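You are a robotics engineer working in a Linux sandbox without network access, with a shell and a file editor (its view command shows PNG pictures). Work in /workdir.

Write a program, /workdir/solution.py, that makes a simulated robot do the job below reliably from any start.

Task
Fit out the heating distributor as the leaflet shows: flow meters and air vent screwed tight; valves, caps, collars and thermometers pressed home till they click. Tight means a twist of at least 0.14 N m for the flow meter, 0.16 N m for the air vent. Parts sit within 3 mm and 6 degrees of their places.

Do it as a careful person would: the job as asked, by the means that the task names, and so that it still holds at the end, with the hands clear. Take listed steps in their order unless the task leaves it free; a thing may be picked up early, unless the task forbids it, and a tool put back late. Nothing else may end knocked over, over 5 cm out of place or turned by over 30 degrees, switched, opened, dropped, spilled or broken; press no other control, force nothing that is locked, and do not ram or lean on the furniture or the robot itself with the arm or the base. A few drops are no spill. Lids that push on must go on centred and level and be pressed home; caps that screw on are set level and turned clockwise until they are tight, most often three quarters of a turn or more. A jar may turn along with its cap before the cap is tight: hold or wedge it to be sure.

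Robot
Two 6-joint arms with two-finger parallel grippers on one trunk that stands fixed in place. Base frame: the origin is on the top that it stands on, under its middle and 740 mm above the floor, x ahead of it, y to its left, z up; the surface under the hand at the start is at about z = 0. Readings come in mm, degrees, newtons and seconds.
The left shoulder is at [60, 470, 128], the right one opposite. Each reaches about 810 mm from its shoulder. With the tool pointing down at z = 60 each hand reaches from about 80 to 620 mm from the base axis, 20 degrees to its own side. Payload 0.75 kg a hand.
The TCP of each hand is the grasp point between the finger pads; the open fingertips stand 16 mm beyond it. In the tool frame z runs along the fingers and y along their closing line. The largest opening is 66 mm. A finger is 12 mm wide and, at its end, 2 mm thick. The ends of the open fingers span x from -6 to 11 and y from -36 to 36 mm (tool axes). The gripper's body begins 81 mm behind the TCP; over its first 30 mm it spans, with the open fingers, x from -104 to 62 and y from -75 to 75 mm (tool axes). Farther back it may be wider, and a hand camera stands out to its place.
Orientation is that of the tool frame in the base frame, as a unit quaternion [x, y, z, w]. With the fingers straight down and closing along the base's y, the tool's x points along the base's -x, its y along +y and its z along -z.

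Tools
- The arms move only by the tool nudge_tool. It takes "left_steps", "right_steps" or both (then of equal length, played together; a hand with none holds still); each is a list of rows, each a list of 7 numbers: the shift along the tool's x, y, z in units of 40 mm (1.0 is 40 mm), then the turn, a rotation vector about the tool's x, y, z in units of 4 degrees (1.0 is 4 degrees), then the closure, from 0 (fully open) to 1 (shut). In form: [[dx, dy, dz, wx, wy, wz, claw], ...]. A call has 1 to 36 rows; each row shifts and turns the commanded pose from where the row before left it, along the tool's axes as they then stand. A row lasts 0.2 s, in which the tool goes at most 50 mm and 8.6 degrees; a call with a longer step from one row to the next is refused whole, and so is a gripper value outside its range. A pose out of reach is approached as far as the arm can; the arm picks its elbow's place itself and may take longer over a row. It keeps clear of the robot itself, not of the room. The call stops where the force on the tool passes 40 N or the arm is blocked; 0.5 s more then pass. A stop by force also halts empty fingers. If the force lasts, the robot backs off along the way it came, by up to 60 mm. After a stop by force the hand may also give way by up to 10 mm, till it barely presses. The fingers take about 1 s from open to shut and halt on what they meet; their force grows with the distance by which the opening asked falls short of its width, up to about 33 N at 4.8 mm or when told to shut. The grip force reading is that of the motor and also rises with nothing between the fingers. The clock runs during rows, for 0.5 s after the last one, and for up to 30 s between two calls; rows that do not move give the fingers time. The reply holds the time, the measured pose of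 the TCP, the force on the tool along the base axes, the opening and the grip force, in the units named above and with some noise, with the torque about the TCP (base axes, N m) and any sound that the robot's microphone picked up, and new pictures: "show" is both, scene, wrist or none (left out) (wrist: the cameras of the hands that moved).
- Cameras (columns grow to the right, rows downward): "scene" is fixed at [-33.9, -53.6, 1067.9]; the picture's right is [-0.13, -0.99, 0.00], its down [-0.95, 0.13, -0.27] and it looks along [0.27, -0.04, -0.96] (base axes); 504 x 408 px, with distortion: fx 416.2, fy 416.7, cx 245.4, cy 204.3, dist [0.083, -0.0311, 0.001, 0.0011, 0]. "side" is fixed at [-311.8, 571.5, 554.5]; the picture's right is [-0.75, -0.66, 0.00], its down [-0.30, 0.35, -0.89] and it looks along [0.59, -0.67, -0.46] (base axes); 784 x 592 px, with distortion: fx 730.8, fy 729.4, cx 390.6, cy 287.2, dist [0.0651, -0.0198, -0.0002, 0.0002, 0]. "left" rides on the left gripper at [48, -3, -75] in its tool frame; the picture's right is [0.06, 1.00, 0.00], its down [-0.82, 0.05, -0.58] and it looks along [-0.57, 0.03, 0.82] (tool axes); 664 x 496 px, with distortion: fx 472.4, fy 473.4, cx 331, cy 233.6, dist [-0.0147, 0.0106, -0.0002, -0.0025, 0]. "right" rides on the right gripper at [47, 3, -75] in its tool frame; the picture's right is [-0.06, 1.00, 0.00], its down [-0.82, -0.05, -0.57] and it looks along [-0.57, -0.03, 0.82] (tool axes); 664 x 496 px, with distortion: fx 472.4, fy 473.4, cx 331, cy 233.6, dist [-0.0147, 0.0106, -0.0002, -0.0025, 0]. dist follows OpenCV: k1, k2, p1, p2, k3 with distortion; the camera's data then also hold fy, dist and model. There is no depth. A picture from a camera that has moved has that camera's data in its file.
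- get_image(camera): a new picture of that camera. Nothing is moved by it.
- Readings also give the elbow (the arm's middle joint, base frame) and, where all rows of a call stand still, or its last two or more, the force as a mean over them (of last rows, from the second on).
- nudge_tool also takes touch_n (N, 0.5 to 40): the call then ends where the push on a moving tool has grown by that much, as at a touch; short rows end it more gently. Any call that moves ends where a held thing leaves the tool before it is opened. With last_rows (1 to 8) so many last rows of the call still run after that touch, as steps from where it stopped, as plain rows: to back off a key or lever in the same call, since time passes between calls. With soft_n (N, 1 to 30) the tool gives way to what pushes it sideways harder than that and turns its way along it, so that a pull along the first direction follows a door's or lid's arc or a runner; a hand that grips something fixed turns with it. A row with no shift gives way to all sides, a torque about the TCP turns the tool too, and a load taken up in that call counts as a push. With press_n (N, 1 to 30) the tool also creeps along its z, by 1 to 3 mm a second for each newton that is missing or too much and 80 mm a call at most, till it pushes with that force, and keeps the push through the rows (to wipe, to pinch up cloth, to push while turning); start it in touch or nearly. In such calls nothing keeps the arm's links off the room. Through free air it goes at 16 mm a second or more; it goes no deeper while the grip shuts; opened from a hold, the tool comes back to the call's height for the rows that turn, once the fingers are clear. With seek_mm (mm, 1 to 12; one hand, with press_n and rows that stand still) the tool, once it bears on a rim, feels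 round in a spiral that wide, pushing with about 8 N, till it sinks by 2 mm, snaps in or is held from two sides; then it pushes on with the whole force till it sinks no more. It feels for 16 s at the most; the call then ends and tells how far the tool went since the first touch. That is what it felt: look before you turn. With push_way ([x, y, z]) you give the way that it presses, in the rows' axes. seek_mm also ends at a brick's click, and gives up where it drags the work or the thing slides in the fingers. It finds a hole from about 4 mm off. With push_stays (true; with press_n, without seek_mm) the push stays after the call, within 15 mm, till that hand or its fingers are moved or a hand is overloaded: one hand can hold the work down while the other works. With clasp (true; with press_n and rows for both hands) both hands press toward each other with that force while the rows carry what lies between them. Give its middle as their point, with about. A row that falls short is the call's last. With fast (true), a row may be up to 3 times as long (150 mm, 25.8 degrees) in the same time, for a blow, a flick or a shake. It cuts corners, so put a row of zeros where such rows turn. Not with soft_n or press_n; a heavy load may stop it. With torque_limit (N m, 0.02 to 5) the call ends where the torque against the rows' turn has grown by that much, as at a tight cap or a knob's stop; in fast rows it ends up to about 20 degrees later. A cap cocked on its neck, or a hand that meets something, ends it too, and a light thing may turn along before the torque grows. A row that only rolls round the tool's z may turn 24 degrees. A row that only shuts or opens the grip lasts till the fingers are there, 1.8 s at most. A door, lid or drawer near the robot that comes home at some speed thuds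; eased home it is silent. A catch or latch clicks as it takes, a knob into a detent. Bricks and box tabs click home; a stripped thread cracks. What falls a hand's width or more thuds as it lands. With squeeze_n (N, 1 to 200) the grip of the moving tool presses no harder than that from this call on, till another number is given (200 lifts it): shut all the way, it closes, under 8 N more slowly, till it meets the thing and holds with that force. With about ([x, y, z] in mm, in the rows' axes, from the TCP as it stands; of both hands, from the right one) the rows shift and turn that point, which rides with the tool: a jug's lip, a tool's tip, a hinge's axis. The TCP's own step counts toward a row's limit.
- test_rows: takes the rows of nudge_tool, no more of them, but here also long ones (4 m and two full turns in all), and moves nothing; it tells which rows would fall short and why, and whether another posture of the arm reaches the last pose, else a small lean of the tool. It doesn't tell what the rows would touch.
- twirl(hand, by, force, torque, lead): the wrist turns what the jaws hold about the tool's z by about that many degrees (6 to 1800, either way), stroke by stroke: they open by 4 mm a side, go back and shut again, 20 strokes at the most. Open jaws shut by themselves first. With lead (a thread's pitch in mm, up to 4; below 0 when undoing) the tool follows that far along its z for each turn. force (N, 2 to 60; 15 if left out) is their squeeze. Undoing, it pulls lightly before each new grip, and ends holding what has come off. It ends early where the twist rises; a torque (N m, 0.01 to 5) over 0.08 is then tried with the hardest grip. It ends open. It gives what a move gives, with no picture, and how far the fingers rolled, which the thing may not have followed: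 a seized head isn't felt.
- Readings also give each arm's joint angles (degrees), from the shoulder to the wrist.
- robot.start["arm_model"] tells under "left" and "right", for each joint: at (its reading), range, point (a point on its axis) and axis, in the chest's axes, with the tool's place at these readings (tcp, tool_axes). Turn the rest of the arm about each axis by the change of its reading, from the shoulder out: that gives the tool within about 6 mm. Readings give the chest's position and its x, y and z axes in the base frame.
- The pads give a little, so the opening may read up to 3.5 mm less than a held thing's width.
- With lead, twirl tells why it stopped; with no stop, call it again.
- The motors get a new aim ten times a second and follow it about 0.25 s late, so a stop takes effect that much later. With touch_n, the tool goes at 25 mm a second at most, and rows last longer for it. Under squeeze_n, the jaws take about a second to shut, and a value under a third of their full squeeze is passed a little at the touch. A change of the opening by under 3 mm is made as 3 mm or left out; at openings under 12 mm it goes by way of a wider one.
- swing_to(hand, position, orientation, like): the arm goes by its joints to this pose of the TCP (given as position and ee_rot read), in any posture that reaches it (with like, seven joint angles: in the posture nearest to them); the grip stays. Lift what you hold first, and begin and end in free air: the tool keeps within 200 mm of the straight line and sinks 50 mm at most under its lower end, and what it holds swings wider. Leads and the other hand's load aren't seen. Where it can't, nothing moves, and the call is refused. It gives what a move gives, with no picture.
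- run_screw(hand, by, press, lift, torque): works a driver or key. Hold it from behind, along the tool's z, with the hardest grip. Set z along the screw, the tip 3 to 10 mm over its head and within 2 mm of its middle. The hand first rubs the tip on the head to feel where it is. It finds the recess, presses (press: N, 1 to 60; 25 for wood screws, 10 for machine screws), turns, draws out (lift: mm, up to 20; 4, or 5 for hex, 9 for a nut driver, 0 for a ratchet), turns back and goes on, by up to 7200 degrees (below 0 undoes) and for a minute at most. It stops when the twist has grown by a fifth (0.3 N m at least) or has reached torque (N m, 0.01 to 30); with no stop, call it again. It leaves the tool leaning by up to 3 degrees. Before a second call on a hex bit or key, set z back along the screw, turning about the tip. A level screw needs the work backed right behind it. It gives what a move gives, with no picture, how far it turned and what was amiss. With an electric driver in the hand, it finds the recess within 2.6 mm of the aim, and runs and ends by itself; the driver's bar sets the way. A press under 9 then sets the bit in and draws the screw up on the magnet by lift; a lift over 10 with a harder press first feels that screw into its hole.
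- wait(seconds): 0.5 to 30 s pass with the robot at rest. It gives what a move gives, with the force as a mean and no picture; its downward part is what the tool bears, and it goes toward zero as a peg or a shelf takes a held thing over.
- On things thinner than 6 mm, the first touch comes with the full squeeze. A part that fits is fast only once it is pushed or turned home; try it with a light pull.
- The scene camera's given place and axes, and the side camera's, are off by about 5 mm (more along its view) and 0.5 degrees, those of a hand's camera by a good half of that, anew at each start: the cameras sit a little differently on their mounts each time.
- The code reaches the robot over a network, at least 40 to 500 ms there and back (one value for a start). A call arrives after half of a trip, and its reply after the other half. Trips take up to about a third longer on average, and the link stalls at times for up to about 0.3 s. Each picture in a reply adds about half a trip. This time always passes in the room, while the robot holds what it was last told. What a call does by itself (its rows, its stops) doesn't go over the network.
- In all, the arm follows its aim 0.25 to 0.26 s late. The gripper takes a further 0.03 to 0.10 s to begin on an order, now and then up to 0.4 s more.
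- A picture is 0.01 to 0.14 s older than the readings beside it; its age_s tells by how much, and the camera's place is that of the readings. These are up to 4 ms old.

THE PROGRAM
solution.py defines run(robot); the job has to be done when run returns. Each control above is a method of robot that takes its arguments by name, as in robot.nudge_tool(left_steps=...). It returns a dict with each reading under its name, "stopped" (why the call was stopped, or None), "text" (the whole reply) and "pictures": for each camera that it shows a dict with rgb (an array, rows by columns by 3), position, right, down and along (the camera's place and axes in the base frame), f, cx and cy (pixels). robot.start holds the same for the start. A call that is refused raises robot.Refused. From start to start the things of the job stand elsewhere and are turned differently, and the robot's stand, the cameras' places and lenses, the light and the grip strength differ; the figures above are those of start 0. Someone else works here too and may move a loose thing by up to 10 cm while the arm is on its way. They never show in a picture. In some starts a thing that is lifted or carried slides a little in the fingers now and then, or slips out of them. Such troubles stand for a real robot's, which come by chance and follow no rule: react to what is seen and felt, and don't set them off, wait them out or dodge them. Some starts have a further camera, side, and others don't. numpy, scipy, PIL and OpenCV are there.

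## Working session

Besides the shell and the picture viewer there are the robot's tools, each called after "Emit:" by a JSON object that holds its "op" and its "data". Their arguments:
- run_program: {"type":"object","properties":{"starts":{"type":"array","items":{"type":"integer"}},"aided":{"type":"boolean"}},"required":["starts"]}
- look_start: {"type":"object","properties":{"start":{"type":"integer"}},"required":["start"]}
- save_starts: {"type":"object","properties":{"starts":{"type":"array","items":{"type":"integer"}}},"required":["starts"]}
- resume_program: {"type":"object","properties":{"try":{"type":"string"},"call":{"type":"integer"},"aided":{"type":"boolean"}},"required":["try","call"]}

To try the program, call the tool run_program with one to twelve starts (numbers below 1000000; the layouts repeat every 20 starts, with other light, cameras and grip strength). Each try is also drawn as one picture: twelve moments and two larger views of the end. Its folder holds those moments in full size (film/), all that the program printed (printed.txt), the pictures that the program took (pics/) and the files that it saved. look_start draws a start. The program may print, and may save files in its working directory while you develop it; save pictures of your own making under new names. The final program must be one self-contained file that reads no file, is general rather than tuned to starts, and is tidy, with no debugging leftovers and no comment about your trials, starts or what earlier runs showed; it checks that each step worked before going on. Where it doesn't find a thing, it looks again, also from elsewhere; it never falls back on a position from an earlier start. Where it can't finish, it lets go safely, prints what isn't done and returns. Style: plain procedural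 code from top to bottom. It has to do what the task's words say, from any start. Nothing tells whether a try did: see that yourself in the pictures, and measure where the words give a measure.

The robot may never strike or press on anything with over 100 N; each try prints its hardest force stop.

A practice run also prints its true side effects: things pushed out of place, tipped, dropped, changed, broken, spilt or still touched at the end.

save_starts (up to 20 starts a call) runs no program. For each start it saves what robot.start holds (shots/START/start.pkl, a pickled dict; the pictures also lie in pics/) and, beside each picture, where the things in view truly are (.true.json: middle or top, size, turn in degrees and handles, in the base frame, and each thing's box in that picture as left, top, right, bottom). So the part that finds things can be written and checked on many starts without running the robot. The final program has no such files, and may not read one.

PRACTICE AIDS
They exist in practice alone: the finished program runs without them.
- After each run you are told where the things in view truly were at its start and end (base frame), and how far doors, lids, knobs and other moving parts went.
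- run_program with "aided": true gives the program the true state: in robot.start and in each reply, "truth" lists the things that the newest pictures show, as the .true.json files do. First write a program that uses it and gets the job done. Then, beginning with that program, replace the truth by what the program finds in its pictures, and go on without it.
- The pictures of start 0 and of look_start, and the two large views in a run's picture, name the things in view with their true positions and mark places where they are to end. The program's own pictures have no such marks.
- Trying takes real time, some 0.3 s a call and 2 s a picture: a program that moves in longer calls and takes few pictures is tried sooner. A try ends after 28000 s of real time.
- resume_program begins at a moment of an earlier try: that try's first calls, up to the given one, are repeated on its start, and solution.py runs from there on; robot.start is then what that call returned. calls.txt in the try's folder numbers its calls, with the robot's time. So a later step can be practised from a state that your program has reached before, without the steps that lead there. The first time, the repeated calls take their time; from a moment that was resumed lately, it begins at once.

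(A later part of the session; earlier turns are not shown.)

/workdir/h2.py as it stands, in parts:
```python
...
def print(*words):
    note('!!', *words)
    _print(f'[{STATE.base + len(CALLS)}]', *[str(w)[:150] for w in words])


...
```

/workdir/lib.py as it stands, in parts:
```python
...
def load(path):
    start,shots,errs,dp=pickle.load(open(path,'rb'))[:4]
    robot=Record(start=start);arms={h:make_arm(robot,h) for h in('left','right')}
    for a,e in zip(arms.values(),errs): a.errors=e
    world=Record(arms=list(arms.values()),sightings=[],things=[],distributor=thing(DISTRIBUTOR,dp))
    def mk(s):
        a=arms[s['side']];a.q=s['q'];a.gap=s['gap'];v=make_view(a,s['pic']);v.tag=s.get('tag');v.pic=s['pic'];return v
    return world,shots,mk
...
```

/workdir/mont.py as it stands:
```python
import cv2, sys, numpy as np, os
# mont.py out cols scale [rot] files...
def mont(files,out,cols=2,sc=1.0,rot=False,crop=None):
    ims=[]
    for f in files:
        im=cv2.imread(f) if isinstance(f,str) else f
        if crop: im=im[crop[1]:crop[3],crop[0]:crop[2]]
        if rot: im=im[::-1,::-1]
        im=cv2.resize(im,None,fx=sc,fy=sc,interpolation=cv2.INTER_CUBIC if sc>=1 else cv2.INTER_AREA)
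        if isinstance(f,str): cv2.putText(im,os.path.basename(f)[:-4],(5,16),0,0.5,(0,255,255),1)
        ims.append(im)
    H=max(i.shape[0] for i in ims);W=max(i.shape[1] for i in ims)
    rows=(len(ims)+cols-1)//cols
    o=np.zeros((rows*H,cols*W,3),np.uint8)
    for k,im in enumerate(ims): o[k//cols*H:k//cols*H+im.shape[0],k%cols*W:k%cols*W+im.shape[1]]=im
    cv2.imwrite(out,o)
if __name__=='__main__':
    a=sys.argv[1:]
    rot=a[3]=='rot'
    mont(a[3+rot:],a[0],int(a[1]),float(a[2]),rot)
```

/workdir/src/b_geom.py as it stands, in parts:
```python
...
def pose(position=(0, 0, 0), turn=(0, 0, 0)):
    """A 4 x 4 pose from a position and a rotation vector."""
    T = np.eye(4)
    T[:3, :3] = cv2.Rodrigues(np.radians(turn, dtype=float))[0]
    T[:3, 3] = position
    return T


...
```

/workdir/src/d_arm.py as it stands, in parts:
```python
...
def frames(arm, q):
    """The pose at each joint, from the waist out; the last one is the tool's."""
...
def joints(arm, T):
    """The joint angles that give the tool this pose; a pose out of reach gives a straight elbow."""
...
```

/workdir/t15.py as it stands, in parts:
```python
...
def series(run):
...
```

```bash
cd /workdir; cat src/k_fasten.py src/m_job.py h2.py; cat t15.py
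```

```text
# ---------------------------------------------------------------- screwing and pressing

STROKE_PACE = 15        # degrees a row
TIGHT_MARGIN = 0.17     # N m beyond the twist that is asked for: the wrist's own friction shows in the reading


def check_seat(world, view, place):
    """Make sure in a picture that a part stands in its seat."""
    track_distributor(world, view, [])
    part = thing(place.shape, seated(world, place, place.foot))
    rest = [thing(assembly(world, without=place), world.distributor.pose)]
    there = refit(view, part, rest, spread_of((1, 1, 1.5), 2))
    off = difference(seated(world, place, place.foot), part.pose)
    if not there or length(off[:2]) > 3 or length(off[3:5]) > 7:
        place.done = False
        note_foot(world, place, None)
        if there:
            world.things.append(part)
        raise Setback(f"the {place.shape.name} is not in its seat")
    return part


def screwing_hand(world, arm, place, foot, roll):
    """The upright hand round a part's grip, with its last joint at that angle."""
    height = foot + place.shape.half + place.shape.grip[0] + 2.5 + TIP[2]
    q = readings_for(arm, hand_pose(over(world, place, height), 0))
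    return tool(arm, np.r_[q[:5], np.radians(roll)])


def free_rolls(world, arm, place, gap):
    """The longest sweep of the last joint in which the open fingers stay clear of the neighbours."""
    best, first = (0, 0), None
    for roll in range(-150, 151, 10):
        if clearance(world, screwing_hand(world, arm, place, place.home + 2, roll), gap) > 1:
            first = roll if first is None else first
            best = max(best, (first, roll), key=lambda sweep: sweep[1] - sweep[0])
        else:
            first = None
    return best


def roll_by(robot, arm, angle, pace, sink=0.0, **options):
    rows = int(np.ceil(abs(angle) / pace))
    return send(robot, arm, [(0, 0, sink * angle / rows, 0, 0, angle / rows)] * rows + [(0,) * 6], **options)


def is_tight(robot, arm, place):
    """Turn on slowly and tell whether the twist rises to what is needed."""
    for _ in range(7):
        unhindered(roll_by(robot, arm, 2.5, 1.3))
        if arm.twist > place.twist + TIGHT_MARGIN:
            return True
    return False


def screw(robot, world, place):
    """Turn a part clockwise, stroke by stroke, till it is tight."""
    gap = place.shape.width + 8
    arm = min(world.arms, key=lambda arm: length(over(world, place, 100) - arm.shoulder))
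    first, last = free_rolls(world, arm, place, gap)
    if last - first < 50:
        raise Setback("no room to turn the part")
    hand = screwing_hand(world, arm, place, place.foot, first)
    open_to(arm, WIDEST)
    check_seat(world, arrive(robot, world, arm, raised(hand, 45), hand), place)
    hand = screwing_hand(world, arm, place, place.foot, first)
    open_to(arm, gap)
    glide(robot, arm, raised(hand, 18))
    glide(robot, arm, hand, 4)
    relax(robot, arm)
    top, turned_by = tool(arm)[2, 3] - place.foot, 0
    while turned_by < 2200 and not place.done:
        set_gap(robot, arm, 0)
        if abs(arm.gap + 1.2 - place.shape.width) > 2.5:
            raise Setback(f"the fingers did not get the {place.shape.name}")
        stopped = roll_by(robot, arm, last - 18 - np.degrees(arm.q[5]), STROKE_PACE, 0.0045, torque_limit=0.15)["stopped"]
        place.done = bool(stopped) and is_tight(robot, arm, place)
        turned_by += np.degrees(arm.q[5]) - first
        note_foot(world, place, max(place.home, tool(arm)[2, 3] - top))
        set_gap(robot, arm, gap)
        if not place.done:
            unhindered(roll_by(robot, arm, first - np.degrees(arm.q[5]), 23))
    arm.sense = np.zeros(6)
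    arm.aim = arm.q + lead(arm, arm.q)
    glide(robot, arm, raised(tool(arm), 55))
    if not place.done:
        raise Setback(f"the {place.shape.name} does not come tight")
    note_foot(world, place, place.home)


def pressing_hand(world, place, foot, yaw, tilt):
    """The hand with its fingertips on the shoulder of a part whose foot is at that height."""
    return hand_pose(over(world, place, foot + place.shoulder), yaw, tilt) @ pose(-TIP)


def press(robot, world, place):
    """Push a part down with the fingertips, harder and harder, till it clicks."""
    def room(arm, yaw, tilt):
        return clearance(world, pressing_hand(world, place, place.foot + 5, yaw, tilt), place.straddle) + 1

    best = cheapest([(strain(arm, pressing_hand(world, place, place.foot + 30, yaw, 0)), arm, yaw, 0)
                     for arm, yaw in product(world.arms, range(0, 360, 15))], room)
    if best is None:
        raise Setback("no room to press the part")
    _, arm, yaw, tilt = best
    hand = pressing_hand(world, place, place.foot, yaw, tilt)
    open_to(arm, WIDEST)
    check_seat(world, arrive(robot, world, arm, raised(hand, 42), hand), place)
    hand = pressing_hand(world, place, place.foot, yaw, tilt)
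    open_to(arm, place.straddle)
    glide(robot, arm, raised(hand, 4), 5)
    q = readings_for(arm, pressing_hand(world, place, place.home, yaw, tilt))
    links, clicks = np.array(frames(arm, q)), arm.clicks
    give = SOFTNESS * leverage(links, apply(links[-1], TIP))
    for force in (12, 20, 27, 33, 38, 43):
        reply = steer(robot, arm, list(np.linspace(arm.aim, q + lead(arm, q) + force * give, 6)[1:]))
        place.done = arm.clicks > clicks
        if place.done or reply["stopped"]:
            break
    relax(robot, arm)
    glide(robot, arm, raised(hand, 45))
    if not place.done:
        raise Setback(f"the {place.shape.name} did not click")
    note_foot(world, place, place.home)


# ---------------------------------------------------------------- the job

def choose(world, places):
    """What to take for one of these empty seats. Parts that lie come first, while there is most room on the
    distributor. One that cannot go there at once is turned round, and a thing that is in its way is moved."""
    def best(plans):
        return min(filter(None, plans), key=lambda plan: plan.cost + (0 if plan.place else 6), default=None)

    items = loose(world, places[0].shape)
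    for group in ([item for item in items if not stands(item)], [item for item in items if stands(item)]):
        plan = best(plan_move(world, item, places) for item in group)
        if plan is None or (plan.cost > 6 and not stands(plan.item)):
            plan = best([plan] + [plan_pickup(world, item) for item in group])
        if plan:
            return plan
    return best(plan_pickup(world, other) for item in items for other in neighbours(world, item)
                if other.shape.name != "nest" and not other.shape.nest and thing_distance(other, rim_points(item)).min() < 20)


def advance(robot, world, step):
    """Do the next thing that a step of the leaflet needs."""
    unfastened = [place for place in step if place.foot is not None and not place.done]
    empty = [place for place in step if place.foot is None]
    holding = [arm for arm in world.arms if arm.held]
    if holding:
        arm = holding[0]
        settings = [(plan_setting(world, arm, place, arm.held.pose), place) for place in empty
                    if place.shape is arm.held.shape and arm.held.by_grip]
        settings = [(*setting, place) for setting, place in settings if setting]
        if settings:
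            _, spin, place = min(settings, key=lambda setting: setting[0])
            set_in(robot, world, arm, place, spin)
        else:
            lay_down(robot, world, arm)
    elif unfastened:
        (screw if unfastened[0].twist else press)(robot, world, unfastened[0])
    else:
        search_for(robot, world, step[0].shape)
        plan = choose(world, empty)
        if plan is None:
            raise Setback(f"no way to take the {step[0].shape.name}")
        take(robot, world, plan)
        if plan.place:
            set_in(robot, world, plan.arm, plan.place, plan.spin)
        else:
            lay_down(robot, world, plan.arm)


def back_off(robot, world):
    """Bring a hand that is down among the things straight up, empty unless it has a proper hold."""
    for arm in world.arms:
        if not arm.parked:
            relax(robot, arm)
            if not holds(arm):
                arm.held = None
                set_gap(robot, arm, min(arm.gap + 9, WIDEST) if arm.claw == 1 else arm.gap)
            rise = min(70, 190 - tool(arm)[2, 3])
            if rise > 0:
                follow(robot, arm, straight_line(arm, tool(arm), raised(tool(arm), rise), 6))


def take_stock(robot, world, kind):
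    """After a setback, see where the distributor and the loose parts now are."""
    back_off(robot, world)
    arm = next(arm for arm in world.arms if arm.side == kind.tray)
    arm = next((other for other in world.arms if other.held), arm)
    if not arm.held:
        open_to(arm, WIDEST)
    view, found = find_distributor(robot, world, arm)
    world.distributor.pose = pose((*found.pose[:2, 3], MIDDLE), (0, 0, bearing(found.pose[:3, 0])))
    if not arm.held:
        survey(world, view)
        survey_tray(robot, world, arm)


def get_ready(robot, world):
    for attempt in range(3):
        try:
            for arm in world.arms:
                park(robot, world, arm)
            calibrate_arms(robot, world)
            world.middle = world.distributor.pose[1, 3]
            world.trays = {arm.side: pose((332, world.middle + 315 * np.sign(arm.shoulder[1]), 0)) for arm in world.arms}
            for arm in world.arms[::-1]:
                survey_tray(robot, world, arm)
            return
        except (Setback, robot.Refused) as trouble:
            print("Setback:", trouble)
            back_off(robot, world)
    raise Failure("the arms could not be calibrated")


def do_step(robot, world, step):
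    """Work at a step of the leaflet till all its parts are home."""
    in_doubt = False
    for _ in range(12 + 5 * len(step)):
        try:
            if in_doubt:
                take_stock(robot, world, step[0].shape)
                in_doubt = False
            if all(place.done for place in step):
                return
            advance(robot, world, step)
        except (Setback, robot.Refused) as trouble:
            print("Setback:", trouble)
            in_doubt = True
    raise Failure(f"the {step[0].shape.name} could not be fitted")


def withdraw(robot, world):
    """Put down what is still held and take the hands away."""
    back_off(robot, world)
    for arm in world.arms:
        try:
            if arm.held:
                lay_down(robot, world, arm)
            park(robot, world, arm)
        except (Setback, robot.Refused) as trouble:
            print("Setback:", trouble)


def make_world(robot):
    return Record(arms=[make_arm(robot, side) for side in ("left", "right")], sightings=[], things=[], trays={}, middle=0,
                  distributor=thing(DISTRIBUTOR, pose((305, 0, MIDDLE))), steps=leaflet())


def run(robot):
    world = make_world(robot)
    try:
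        get_ready(robot, world)
        for step in world.steps:
            do_step(robot, world, step)
    except Failure as failure:
        print("Stopped:", failure)
    withdraw(robot, world)
    left = [place.shape.name for place in sum(world.steps, []) if not place.done]
    print("Not done: " + ", ".join(left) if left else "The distributor is fitted out.")


# ---- dev harness
import pickle, time, os, traceback, copy
np.set_printoptions(suppress=True, linewidth=220, precision=1, formatter={'float': lambda x: f'{x:.1f}'})
SHOTS, CALLS, MARKS, STATE = [], [], {}, Record(tag='', world=None, truth=[], base=0, log=[], now=0, arms=[])
_print = print


def note(*words):
    STATE.log.append(f'[{STATE.base + len(CALLS)} {STATE.now:.0f}s] ' + ' '.join(map(str, words)))


def print(*words):
    note('!!', *words)
    _print(f'[{STATE.base + len(CALLS)}]', *[str(w)[:150] for w in words])


class Logged:
    def __init__(self, robot):
        self.robot, self.start, self.Refused = robot, robot.start, robot.Refused

    def __getattr__(self, name):
        method = getattr(self.robot, name)

        def call(**args):
            t = time.time()
            reply = method(**args)
            CALLS.append(dict(name=name, args=args, wall=time.time() - t, tag=STATE.tag, at=t, aims=[a.aim.copy() for a in STATE.world.arms],
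                              reply={k: v for k, v in reply.items() if k != 'pictures'}))
            STATE.now = reply.get('time_s', STATE.now)
            if reply.get('truth'):
                STATE.truth = reply['truth']
            if reply.get('stopped') or reply.get('heard'):
                note('   *', reply.get('heard'), (reply.get('stopped') or '')[:130])
            return reply
        return call


_make_view = make_view


def make_view(arm, pic):
    ok, png = cv2.imencode('.png', np.ascontiguousarray(pic['rgb']), [cv2.IMWRITE_PNG_COMPRESSION, 1])
    SHOTS.append(dict(side=arm.side, q=arm.q, gap=arm.gap, pic={**pic, 'rgb': png}, tag=STATE.tag, call=STATE.base + len(CALLS),
                      world=pickle.dumps(Record(**{**vars(STATE.world), 'sightings': []})), truth=STATE.truth))
    return _make_view(arm, pic)


def relink(world):
    kinds = [r[0] for r in RESTS] + [r[0].bare for r in RESTS] + [METER_NEST, VENT_NEST, VALVE_NEST, STEM_NEST]
    def same(s):
        return min((k for k in kinds if k.name == s.name and (k.nest is None) == (s.nest is None)), key=lambda k: abs(k.half - s.half) + abs(k.solids[0, 4] - s.solids[0, 4]))
    for t in world.things + [a.held for a in world.arms if a.held]:
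        t.shape = same(t.shape)
    fresh = leaflet()
    for new, old in zip(sum(fresh, []), sum(world.steps, [])):
        new.foot, new.done = old.foot, old.done
    world.steps = fresh
    world.distributor.shape = assembly(world)
    return world


def ax(T):
    return np.r_[T[:3, 3], bearing(T[:3, 2]), angle_between(T[:3, 2], UP)]


def true_near(T):
    near = [t for t in STATE.truth if 'centre' in t and t['name'] != 'heating distributor']
    t = min(near, key=lambda t: length(np.array(t['centre']) - T[:3, 3])) if near else None
    return t and f"true {t['name'][:7]} {t['centre']} {t['tilt']}" or ''


def traced(name, report, before=None):
    plain = globals()[name]
    def call(*args, **kw):
        if before:
            before(*args, **kw)
        try:
            out = plain(*args, **kw)
        except Exception as e:
            note(' ', name, 'raised', repr(e)[:100])
            raise
        text = report(out, *args, **kw)
        if text is not None:
            note(' ', name, text)
        return out
    globals()[name] = call


def mark(robot, world, step):
    STATE.tag = f'{step[0].shape.name}'
    MARKS[STATE.base + len(CALLS)] = pickle.dumps(world)
    note('## mark', STATE.base + len(CALLS), STATE.tag)


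def listing(world):
    return '\n      '.join(f'{t.shape.name:17s}{"n" if t.shape.nest else " "} {ax(t.pose)} q{getattr(t, "quality", 0):.2f} c{getattr(t, "colour", 0):.2f}' for t in sorted(world.things, key=lambda t: (t.pose[1, 3] > 0, t.shape.name)))


traced('advance', lambda *a: None, mark)
traced('sight_fingers', lambda f, v: f'{v.arm.side} q {f.quality:.2f}')
traced('sight_distributor', lambda f, w, v, g, s: f'{difference(w.distributor.pose, f.pose)} q {f.quality:.2f} n {f.count}')
traced('calibrate', lambda m, w: f'misfit {m:.2f}')
traced('calibrate_arms', lambda m, r, w: f'{difference(pose(), w.distributor.pose)}\n   {w.arms[0].errors}\n   {w.arms[1].errors}')
traced('survey_tray', lambda m, r, w, arm, *a: f'{arm.side} {difference(pose(), w.trays[arm.side])[[0, 1, 5]]}' + '\n      ' + listing(Record(things=[t for t in w.things if (t.pose[1, 3] > w.middle) == (arm.side == 'left')])))
traced('refit', lambda ok, v, it, *a: f'{it.shape.name} {ax(it.pose) if it.shape.name != "distributor" else difference(pose(), it.pose)[[0, 1, 5]]} q {it.quality:.2f} c {it.colour:.2f} {true_near(it.pose) if it.shape.name != "distributor" else ""}')
traced('sight_held', lambda it, v, *a: f'{ax(v.arm.held.pose)}')
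traced('choose', lambda p, w, places: p and f'{p.item.shape.name} {ax(p.item.pose)} cost {p.cost:.1f} {p.arm.side} {vars(p.grip)} -> {p.place and (p.place.y, p.spin)}' or 'None')
traced('take', lambda f, r, w, plan: f'gap {plan.arm.gap} held {ax(plan.arm.held.pose)}')
traced('plan_laying', lambda at, *a: 'None' if at is None else ax(at))
traced('lower', lambda ok, r, w, arm, place, spin, aside: f'{place.shape.name} {ok} foot {foot_of(w, arm, place)} rest {place.rest} q {np.degrees(arm.q).round()} {true_near(tool(arm) @ arm.held.pose)}')
traced('foot_of', lambda f, w, arm, place: f'{f} F {CALLS[-1]["reply"][arm.side + "_contact_force"]}')
traced('check_seat', lambda it, w, v, place: f'off {difference(seated(w, place, place.foot), it.pose)[:5]}')
traced('free_rolls', lambda s, w, arm, *a: f'{arm.side} {s}')
traced('roll_by', lambda r, rb, arm, angle, *a, **k: None if angle < 0 else f'{angle:.0f} -> q {np.degrees(arm.q).round()} at {tool(arm)[:3, 3]} twist {arm.twist:.2f} gap {arm.gap}')
traced('relax', lambda r, rb, arm: None, lambda rb, arm: note('  relax from', along(tool(arm), 17)[:3, 3], 'F', CALLS and CALLS[-1]['reply'][arm.side + '_contact_force']))

_make_world, _get_ready, _run = make_world, get_ready, run


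def make_world(robot):
    STATE.world = _make_world(robot)
    if robot.start['time_s'] > 0:
        folder, STATE.base = open('/workdir/resume.txt').read().split()
        STATE.base = int(STATE.base)
        STATE.world = relink(pickle.loads(pickle.load(open(f'/workdir/runs/{folder}/marks.pkl', 'rb'))[STATE.base]))
    return STATE.world


def get_ready(robot, world):
    if not STATE.base:
        _get_ready(robot, world)


def run(robot):
    robot, began = Logged(robot), time.time()
    try:
        globals().get('experiment', _run)(robot)
    except Exception:
        note(traceback.format_exc())
        traceback.print_exc()
    _print(f'calls {len(CALLS)} sim {STATE.now:.0f} wall {time.time() - began:.0f} cpu {time.process_time():.0f}')
    open('trace.txt', 'w').write('\n'.join(STATE.log) + '\n')
    pickle.dump((robot.start, SHOTS), open('log.pkl', 'wb'))
    pickle.dump(CALLS, open('calls.pkl', 'wb'))
    pickle.dump(MARKS, open('marks.pkl', 'wb'))
from lib import *
def series(run):
    C=pickle.load(open(f'runs/{run}/calls.pkl','rb'));start=pickle.load(open(f'runs/{run}/log.pkl','rb'))[0]
    arms={s:make_arm(Record(start=start),s) for s in('left','right')};cmd={s:frames(a,a.q)[-1] for s,a in arms.items()};out=[];epoch={s:0 for s in arms}
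    for k,c in enumerate(C):
        side='left' if 'left_steps' in c['args'] else 'right';arm=arms[side];q0=arm.q;path=[joints(arm,cmd[side])]
        for r in c['args'][side+'_steps']: cmd[side]=cmd[side]@pose(np.array(r[:3])*40,np.array(r[3:6])*4);path.append(joints(arm,cmd[side]))
        read(arm,c['reply'])
        if c['reply']['stopped']: cmd[side]=frames(arm,arm.q)[-1];epoch[side]+=1;path=[arm.q]*2
        L=np.array(frames(arm,arm.q));ax=L[np.arange(6),:3,AXES.argmax(1)];F=np.array(c['reply'][side+'_contact_force']);M=np.array(c['reply'][side+'_moment'])
        tau=np.cross(ax,(L[-1,:3,3]-L[:,:3,3])/1000)@F+ax@M
        out.append(Record(k=k+1,side=side,q=arm.q,q0=q0,path=np.array(path),cmd=path[-1],g=gravity(arm,arm.q),tau=tau,epoch=epoch[side],belief=c['aims'][side=='right'],stopped=c['reply']['stopped'],F=F,arm=arm))
    return out
if __name__=='__main__':
  for s in series(sys.argv[1])[:int(sys.argv[2])]:
    print(s.k,s.side[0],s.epoch,'cmd-q',np.degrees(s.cmd-s.q),'last',np.sign(np.round(np.degrees(s.path[-1]-s.path[max(0,len(s.path)-5)]),1)).astype(int),'g',s.g[[1,2,4]],'tau',s.tau[[0,1,2,4]])
```

```bash
cd /workdir; cat lib.py; ls runs/017_start0 | head -20; ls runs/017_start0/pics | head -5; ls runs/017_start0/pics | wc -l; du -sh runs/017_start0/*; grep "check_seat" runs/017_start*/trace.txt | cut -c1-150 | head -30
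```

```text
# dev: loads the production sources into this namespace
import glob,pickle,json,time,sys
for _f in sorted(glob.glob('/workdir/src/[a-y]_*.py')): exec(compile(open(_f).read(),_f,'exec'))
from mont import mont
np.set_printoptions(suppress=True,linewidth=220,precision=2,formatter={'float':lambda x:f'{x:6.2f}'})
def bgr(pic):
    K=np.array([[pic["f"],0,pic["cx"]],[0,pic.get("fy",pic["f"]),pic["cy"]],[0,0,1]])
    return cv2.undistort(np.ascontiguousarray(pic['rgb'][:,:,::-1]),K,np.array(pic['dist'],float))
def view_bgr(v): return bgr(v.pic)
def draw(v,things,others=[],sc=1,im=None,col=(0,255,0)):
    if im is None: im=cv2.resize(view_bgr(v),None,fx=sc,fy=sc,interpolation=cv2.INTER_CUBIC)
    eye=camera(v)
    if things:
        for u in project(v,eye,visible_edges(v,eye,things,others)[0]): cv2.circle(im,tuple((((u+.5)*sc-.5)*16).astype(int)),12,col,-1,cv2.LINE_AA,4)
    return im
def colour_bgr(v):
    return np.clip(100+np.moveaxis(v.colours,0,2)@(np.array([[100]*3,[0,220,255],[0,0,255],[255,0,0],[0,0,0],[255,255,255]])-100),0,255).astype(np.uint8)
def truth(i):
    T={}
    for f in glob.glob(f'/workdir/shots/{i%20}/pics/*.true.json'):
        for t in json.load(open(f))['things']: T[(t['name'],tuple(t['centre']))]=t
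    return list(T.values())
def load(path):
    start,shots,errs,dp=pickle.load(open(path,'rb'))[:4]
    robot=Record(start=start);arms={h:make_arm(robot,h) for h in('left','right')}
    for a,e in zip(arms.values(),errs): a.errors=e
    world=Record(arms=list(arms.values()),sightings=[],things=[],distributor=thing(DISTRIBUTOR,dp))
    def mk(s):
        a=arms[s['side']];a.q=s['q'];a.gap=s['gap'];v=make_view(a,s['pic']);v.tag=s.get('tag');v.pic=s['pic'];return v
    return world,shots,mk
KINDS={k.name:k for k in(FLOW_METER,AIR_VENT,COLLAR,VALVE,CAP,RED_THERMOMETER,BLUE_THERMOMETER)}
def crop(v,im,pt,sc,w=130,h=130):
    u=(project(v,camera(v),pt)*sc).astype(int);im=cv2.copyMakeBorder(im,*[int(300*sc)]*4,0);u+=int(300*sc)
    return im[u[1]-int(h*sc):u[1]+int(h*sc),u[0]-int(w*sc):u[0]+int(w*sc)]
def axis(T): return np.r_[T[:3,3],bearing(T[:3,2]),angle_between(T[:3,2],UP)]
calls.pkl
calls.txt
film
film.png
log.pkl
marks.pkl
pics
printed.txt
solution.py
trace.txt
000_left.json
000_left.png
000_right.json
000_right.png
000_scene.json
270
3.5M	runs/017_start0/calls.pkl
20K	runs/017_start0/calls.txt
2.6M	runs/017_start0/film
1.2M	runs/017_start0/film.png
69M	runs/017_start0/log.pkl
1.5M	runs/017_start0/marks.pkl
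64M	runs/017_start0/pics
4.0K	runs/017_start0/printed.txt
88K	runs/017_start0/solution.py
52K	runs/017_start0/trace.txt
runs/017_start0/trace.txt:[52 252s]   check_seat off [-0.4 -0.1 -1.3 -0.1 0.1]
runs/017_start0/trace.txt:[100 392s]   check_seat off [-0.3 0.2 -1.4 0.0 0.0]
runs/017_start0/trace.txt:[173 558s]   check_seat off [0.1 0.0 -1.9 -1.1 -2.2]
runs/017_start0/trace.txt:[228 687s]   check_seat off [-0.4 -0.1 -0.6 -0.1 0.5]
runs/017_start0/trace.txt:[268 793s]   check_seat off [0.1 0.1 -0.8 0.3 0.5]
runs/017_start0/trace.txt:[290 850s]   check_seat off [0.4 -0.1 -0.9 0.1 -0.5]
runs/017_start0/trace.txt:[316 923s]   check_seat off [0.1 -0.1 -0.7 1.0 0.1]
runs/017_start0/trace.txt:[335 984s]   check_seat off [-0.0 0.3 -0.6 0.3 -0.1]
runs/017_start0/trace.txt:[354 1045s]   check_seat off [-0.0 -0.2 -0.7 0.1 0.4]
runs/017_start0/trace.txt:[373 1106s]   check_seat off [0.1 -0.2 -0.4 0.2 -0.0]
runs/017_start0/trace.txt:[392 1166s]   check_seat off [0.2 0.1 -0.5 0.0 -0.2]
runs/017_start0/trace.txt:[411 1226s]   check_seat off [0.1 0.1 -0.7 0.3 0.0]
runs/017_start0/trace.txt:[430 1286s]   check_seat off [0.1 -0.1 -0.7 0.2 0.1]
runs/017_start0/trace.txt:[449 1347s]   check_seat off [0.1 -0.2 -0.8 0.0 0.2]
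runs/017_start0/trace.txt:[468 1407s]   check_seat off [0.2 -0.1 -0.5 0.6 -0.3]
runs/017_start0/trace.txt:[487 1466s]   check_seat off [0.2 -0.1 -0.6 0.3 -0.2]
runs/017_start0/trace.txt:[506 1526s]   check_seat off [-0.1 0.3 -0.8 0.2 0.4]
runs/017_start0/trace.txt:[525 1586s]   check_seat off [0.3 0.2 -0.7 0.6 -0.5]
runs/017_start0/trace.txt:[544 1646s]   check_seat off [0.1 0.1 -0.5 0.6 0.5]
runs/017_start0/trace.txt:[563 1706s]   check_seat off [-0.2 -0.0 -0.5 0.6 0.4]
runs/017_start0/trace.txt:[582 1766s]   check_seat off [0.1 0.2 -0.8 0.5 -0.2]
runs/017_start0/trace.txt:[601 1826s]   check_seat off [-0.2 0.3 -0.5 0.7 0.1]
runs/017_start0/trace.txt:[620 1886s]   check_seat off [-0.2 0.3 -1.0 0.4 0.2]
runs/017_start0/trace.txt:[639 1946s]   check_seat off [0.2 0.0 -0.7 0.3 -0.3]
runs/017_start0/trace.txt:[658 2006s]   check_seat off [0.1 -0.0 -0.5 0.3 0.3]
runs/017_start0/trace.txt:[677 2065s]   check_seat off [0.2 0.2 -0.8 0.2 0.1]
runs/017_start0/trace.txt:[696 2125s]   check_seat off [0.2 0.1 -0.1 0.4 -0.0]
runs/017_start0/trace.txt:[715 2186s]   check_seat off [-0.1 0.1 -0.8 0.5 0.2]
runs/017_start1/trace.txt:[52 228s]   check_seat off [-0.3 -0.1 -0.5 -0.2 -0.3]
runs/017_start1/trace.txt:[101 357s]   check_seat off [0.3 0.2 -1.4 -0.0 0.2]
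```

View /workdir/start0/pics/000_side.png

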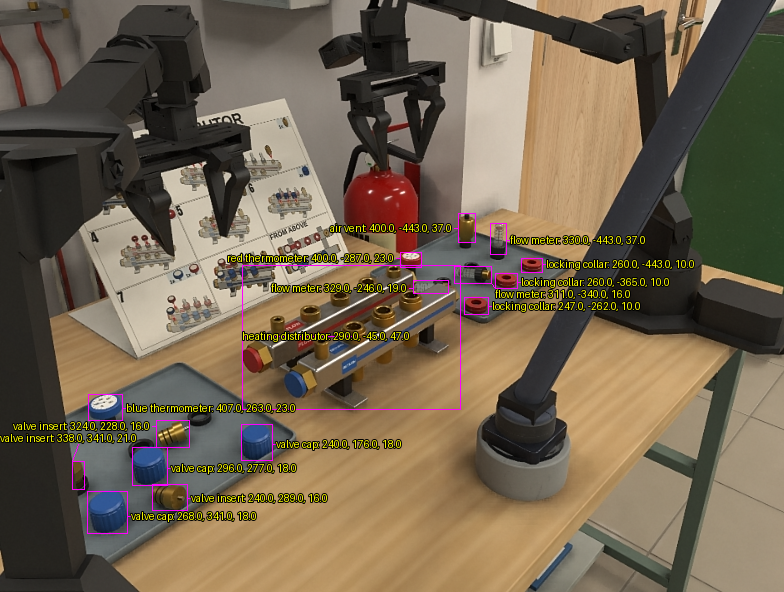

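```bash
cd /workdir; cat > t16.py <<'EOF'
from t15 import *
# fit play-operator model; unknown left offset of the command per arm (epoch 0 only)
def samples(run):
    S=series(run);out=[]
    hist={'left':[], 'right':[]}
    for s in S:
        hist[s.side]+=list(s.path)
        if s.epoch>0: continue
        H=np.degrees(np.array(hist[s.side]))
        # sense: how far the command has come since it last turned round (with hysteresis)
        sense=np.zeros(6)
        for j in range(6):
            x=H[:,j];last=x[-1];w=[.7,3,2,1.,1.2,1.][j]
            lo=hi=last
            for v in x[::-1]:
                lo=min(lo,v);hi=max(hi,v)
                if last-v>w and hi-last<.03: sense[j]=1;break
                if v-last>w and last-lo<.03: sense[j]=-1;break
                if hi-last>.03 and last-lo>.03: break
        s.sense=sense;out.append(s)
    return out
if __name__=='__main__':
  for run in sys.argv[1:]:
    S=samples(run)
    for side in('left','right'):
        D=[s for s in S if s.side==side and np.abs(s.q-s.q0).max()>.01]
        arm=D[0].arm
        Ts=[frames(arm,s.cmd)[-1] for s in D];G=np.array([s.g for s in D]);SE=np.array([s.sense for s in D]);Q=np.array([s.q for s in D])
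        def res(p,full=False):
            off=pose(p[:3],p[3:6]);f0,mu,al=p[6:12],p[12:18],p[18:24]
            c=np.array([joints(arm,off@T) for T in Ts])
            r=(np.degrees(c-Q)-(SE*(f0+mu*np.abs(G))-al*G))*(SE!=0)
            if full: return r
            return np.r_[r.ravel()/.1,p[:3]/30,p[3:6]/3,p[12:24]/1]
        a=least_squares(res,np.zeros(24),loss='soft_l1');r=res(a.x,True)
        np.set_printoptions(formatter={'float':lambda x:f'{x:6.3f}'})
        print(run,side,len(D),'n',(SE!=0).sum(0),'off',a.x[:6]);print('  f0',a.x[6:12],'\n  mu',a.x[12:18],'\n  al',a.x[18:24],'\n  rms',np.sqrt((r**2).sum(0)/(SE!=0).sum(0)),'g range',G.min(0),G.max(0))
EOF
python3 t16.py 017_start0 017_start1; ls runs
```

```text
017_start0 left 33 n [15 15 23 12 31 29] off [ 2.520 -1.545  5.069 -0.721 -0.762 -0.038]
  f0 [ 0.140  0.431 -8.635  0.090  0.023  0.189] 
  mu [ 0.000  0.071  1.552  0.308  0.309 -0.000] 
  al [-0.000  0.173  0.041  0.290  0.318  0.000] 
  rms [ 0.059  0.155  0.393  0.164  0.300  0.243] g range [ 0.000  3.837  5.507 -0.460 -0.004 -0.000] [ 0.000 10.020  5.899  0.591  0.436  0.000]
017_start0 right 39 n [27 33 27 24 38 33] off [ 1.934  3.048  5.992  1.056 -0.669  0.071]
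  f0 [ 0.098  0.434  0.667  0.115  0.104  0.183] 
  mu [-0.000  0.076 -0.034 -0.051  0.248  0.000] 
  al [-0.000  0.143  0.054  0.250  0.329  0.000] 
  rms [ 0.110  0.117  0.160  0.279  0.234  0.276] g range [-0.000  3.174  2.802 -0.552 -0.697 -0.000] [-0.000  8.925  5.747  0.676  0.432  0.000]
017_start1 left 27 n [14 17 16 14 22 23] off [ 2.499 -1.816  3.082 -0.416 -0.557  0.294]
  f0 [ 0.193  0.339  0.819  0.312  0.037  0.341] 
  mu [ 0.000  0.072 -0.080 -0.860  0.239 -0.000] 
  al [-0.000  0.130  0.039  0.586  0.338  0.000] 
  rms [ 0.188  0.120  0.250  0.216  0.193  0.270] g range [ 0.000  3.280  5.318 -0.586 -0.229 -0.000] [ 0.000  9.757  5.825  0.564  0.439  0.000]
017_start1 right 39 n [26 30 29 22 34 33] off [ 0.910  4.109  8.347  1.257 -0.554 -0.009]
  f0 [ 0.114  0.383  0.599  0.159  0.177  0.194] 
  mu [ 0.000  0.066 -0.033  0.018  0.333 -0.000] 
  al [ 0.000  0.171  0.036  0.478  0.230  0.000] 
  rms [ 0.150  0.160  0.294  0.138  0.250  0.259] g range [-0.000  3.650  2.318 -0.582 -0.720 -0.000] [-0.000 10.045  5.830  0.700  0.380  0.000]
002_start0
003_start0
004_start0
005_start0
006_start0
007_start0
008_start0
009_start0
010_start0
011_start0
012_start0
013_start0
014_start0
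015_start0
016_start0
017_start0
017_start1
```

```bash
cd /workdir; ls runs/017_start0/pics | sed -n 9,22p | tr '\n' ' '; cat runs/017_start0/pics/$(ls runs/017_start0/pics | sed -n 11p) | tr -d ' \n' | cut -c1-600; echo; python3 - <<'EOF'
import pickle
from types import SimpleNamespace as Record
s,S=pickle.load(open('/workdir/runs/017_start0/log.pkl','rb'))
print([ (x['call'],x['side']) for x in S[:8]], len(S), len(S[30]['world']), len(pickle.dumps(S[30]['truth'])))
C=pickle.load(open('/workdir/runs/017_start0/calls.pkl','rb'))
import collections
print(collections.Counter(c['reply'].get('heard') for c in C))
print(C[100]['reply'].keys())
EOF
head -8 runs/017_start0/calls.txt; grep -h -o "\* [^ ]* .\{0,60\}" runs/017_start*/trace.txt | sed 's/[0-9.]\+/N/g' | sort | uniq -c
```

```text
005_left.json 005_left.png 007_left.json 007_left.png 008_left.json 008_left.png 010_left.json 010_left.png 011_left.json 011_left.png 015_left.json 015_left.png 016_left.json 016_left.png {"position":[189.7,4.3,255.9],"right":[0.2248,0.9744,-0.0109],"down":[0.781,-0.1735,0.5999],"along":[0.5826,-0.1434,-0.8],"f":472.4,"cx":331.0,"cy":233.6,"fy":473.4,"dist":[-0.0147,0.0106,-0.0002,-0.0025,0],"model":"radial","age_s":0.047}

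[(3, 'left'), (4, 'left'), (5, 'left'), (6, 'left'), (7, 'left'), (9, 'left'), (10, 'left'), (11, 'left')] 131 23595 2070
Counter({None: 726, 'snap': 2})
dict_keys(['stopped', 'text', 'time_s', 'left_position', 'left_ee_rot', 'left_contact_force', 'left_moment', 'left_finger_gap', 'left_grasp_force', 'left_joint angles', 'left_elbow', 'right_position', 'right_ee_rot', 'right_contact_force', 'right_moment', 'right_finger_gap', 'right_grasp_force', 'right_joint angles', 'right_elbow', "right joints allow a turn about the tool's z of", 'chest position', 'chest axes', 'truth'])
1 5.0 s nudge_tool
2 11.1 s nudge_tool
3 17.1 s nudge_tool
4 21.7 s nudge_tool
5 27.4 s nudge_tool
6 31.4 s nudge_tool
7 38.6 s nudge_tool
8 47.7 s nudge_tool
      3 * None stopped in row N (left hand): the torque grew by the amount 
      6 * None stopped in row N (right hand): the force on the tool passed 
      2 * None stopped in row N (right hand): the torque grew by the amoun
      3 * None stopped in row N (right hand): the torque grew by the amount
      2 * snap 
```

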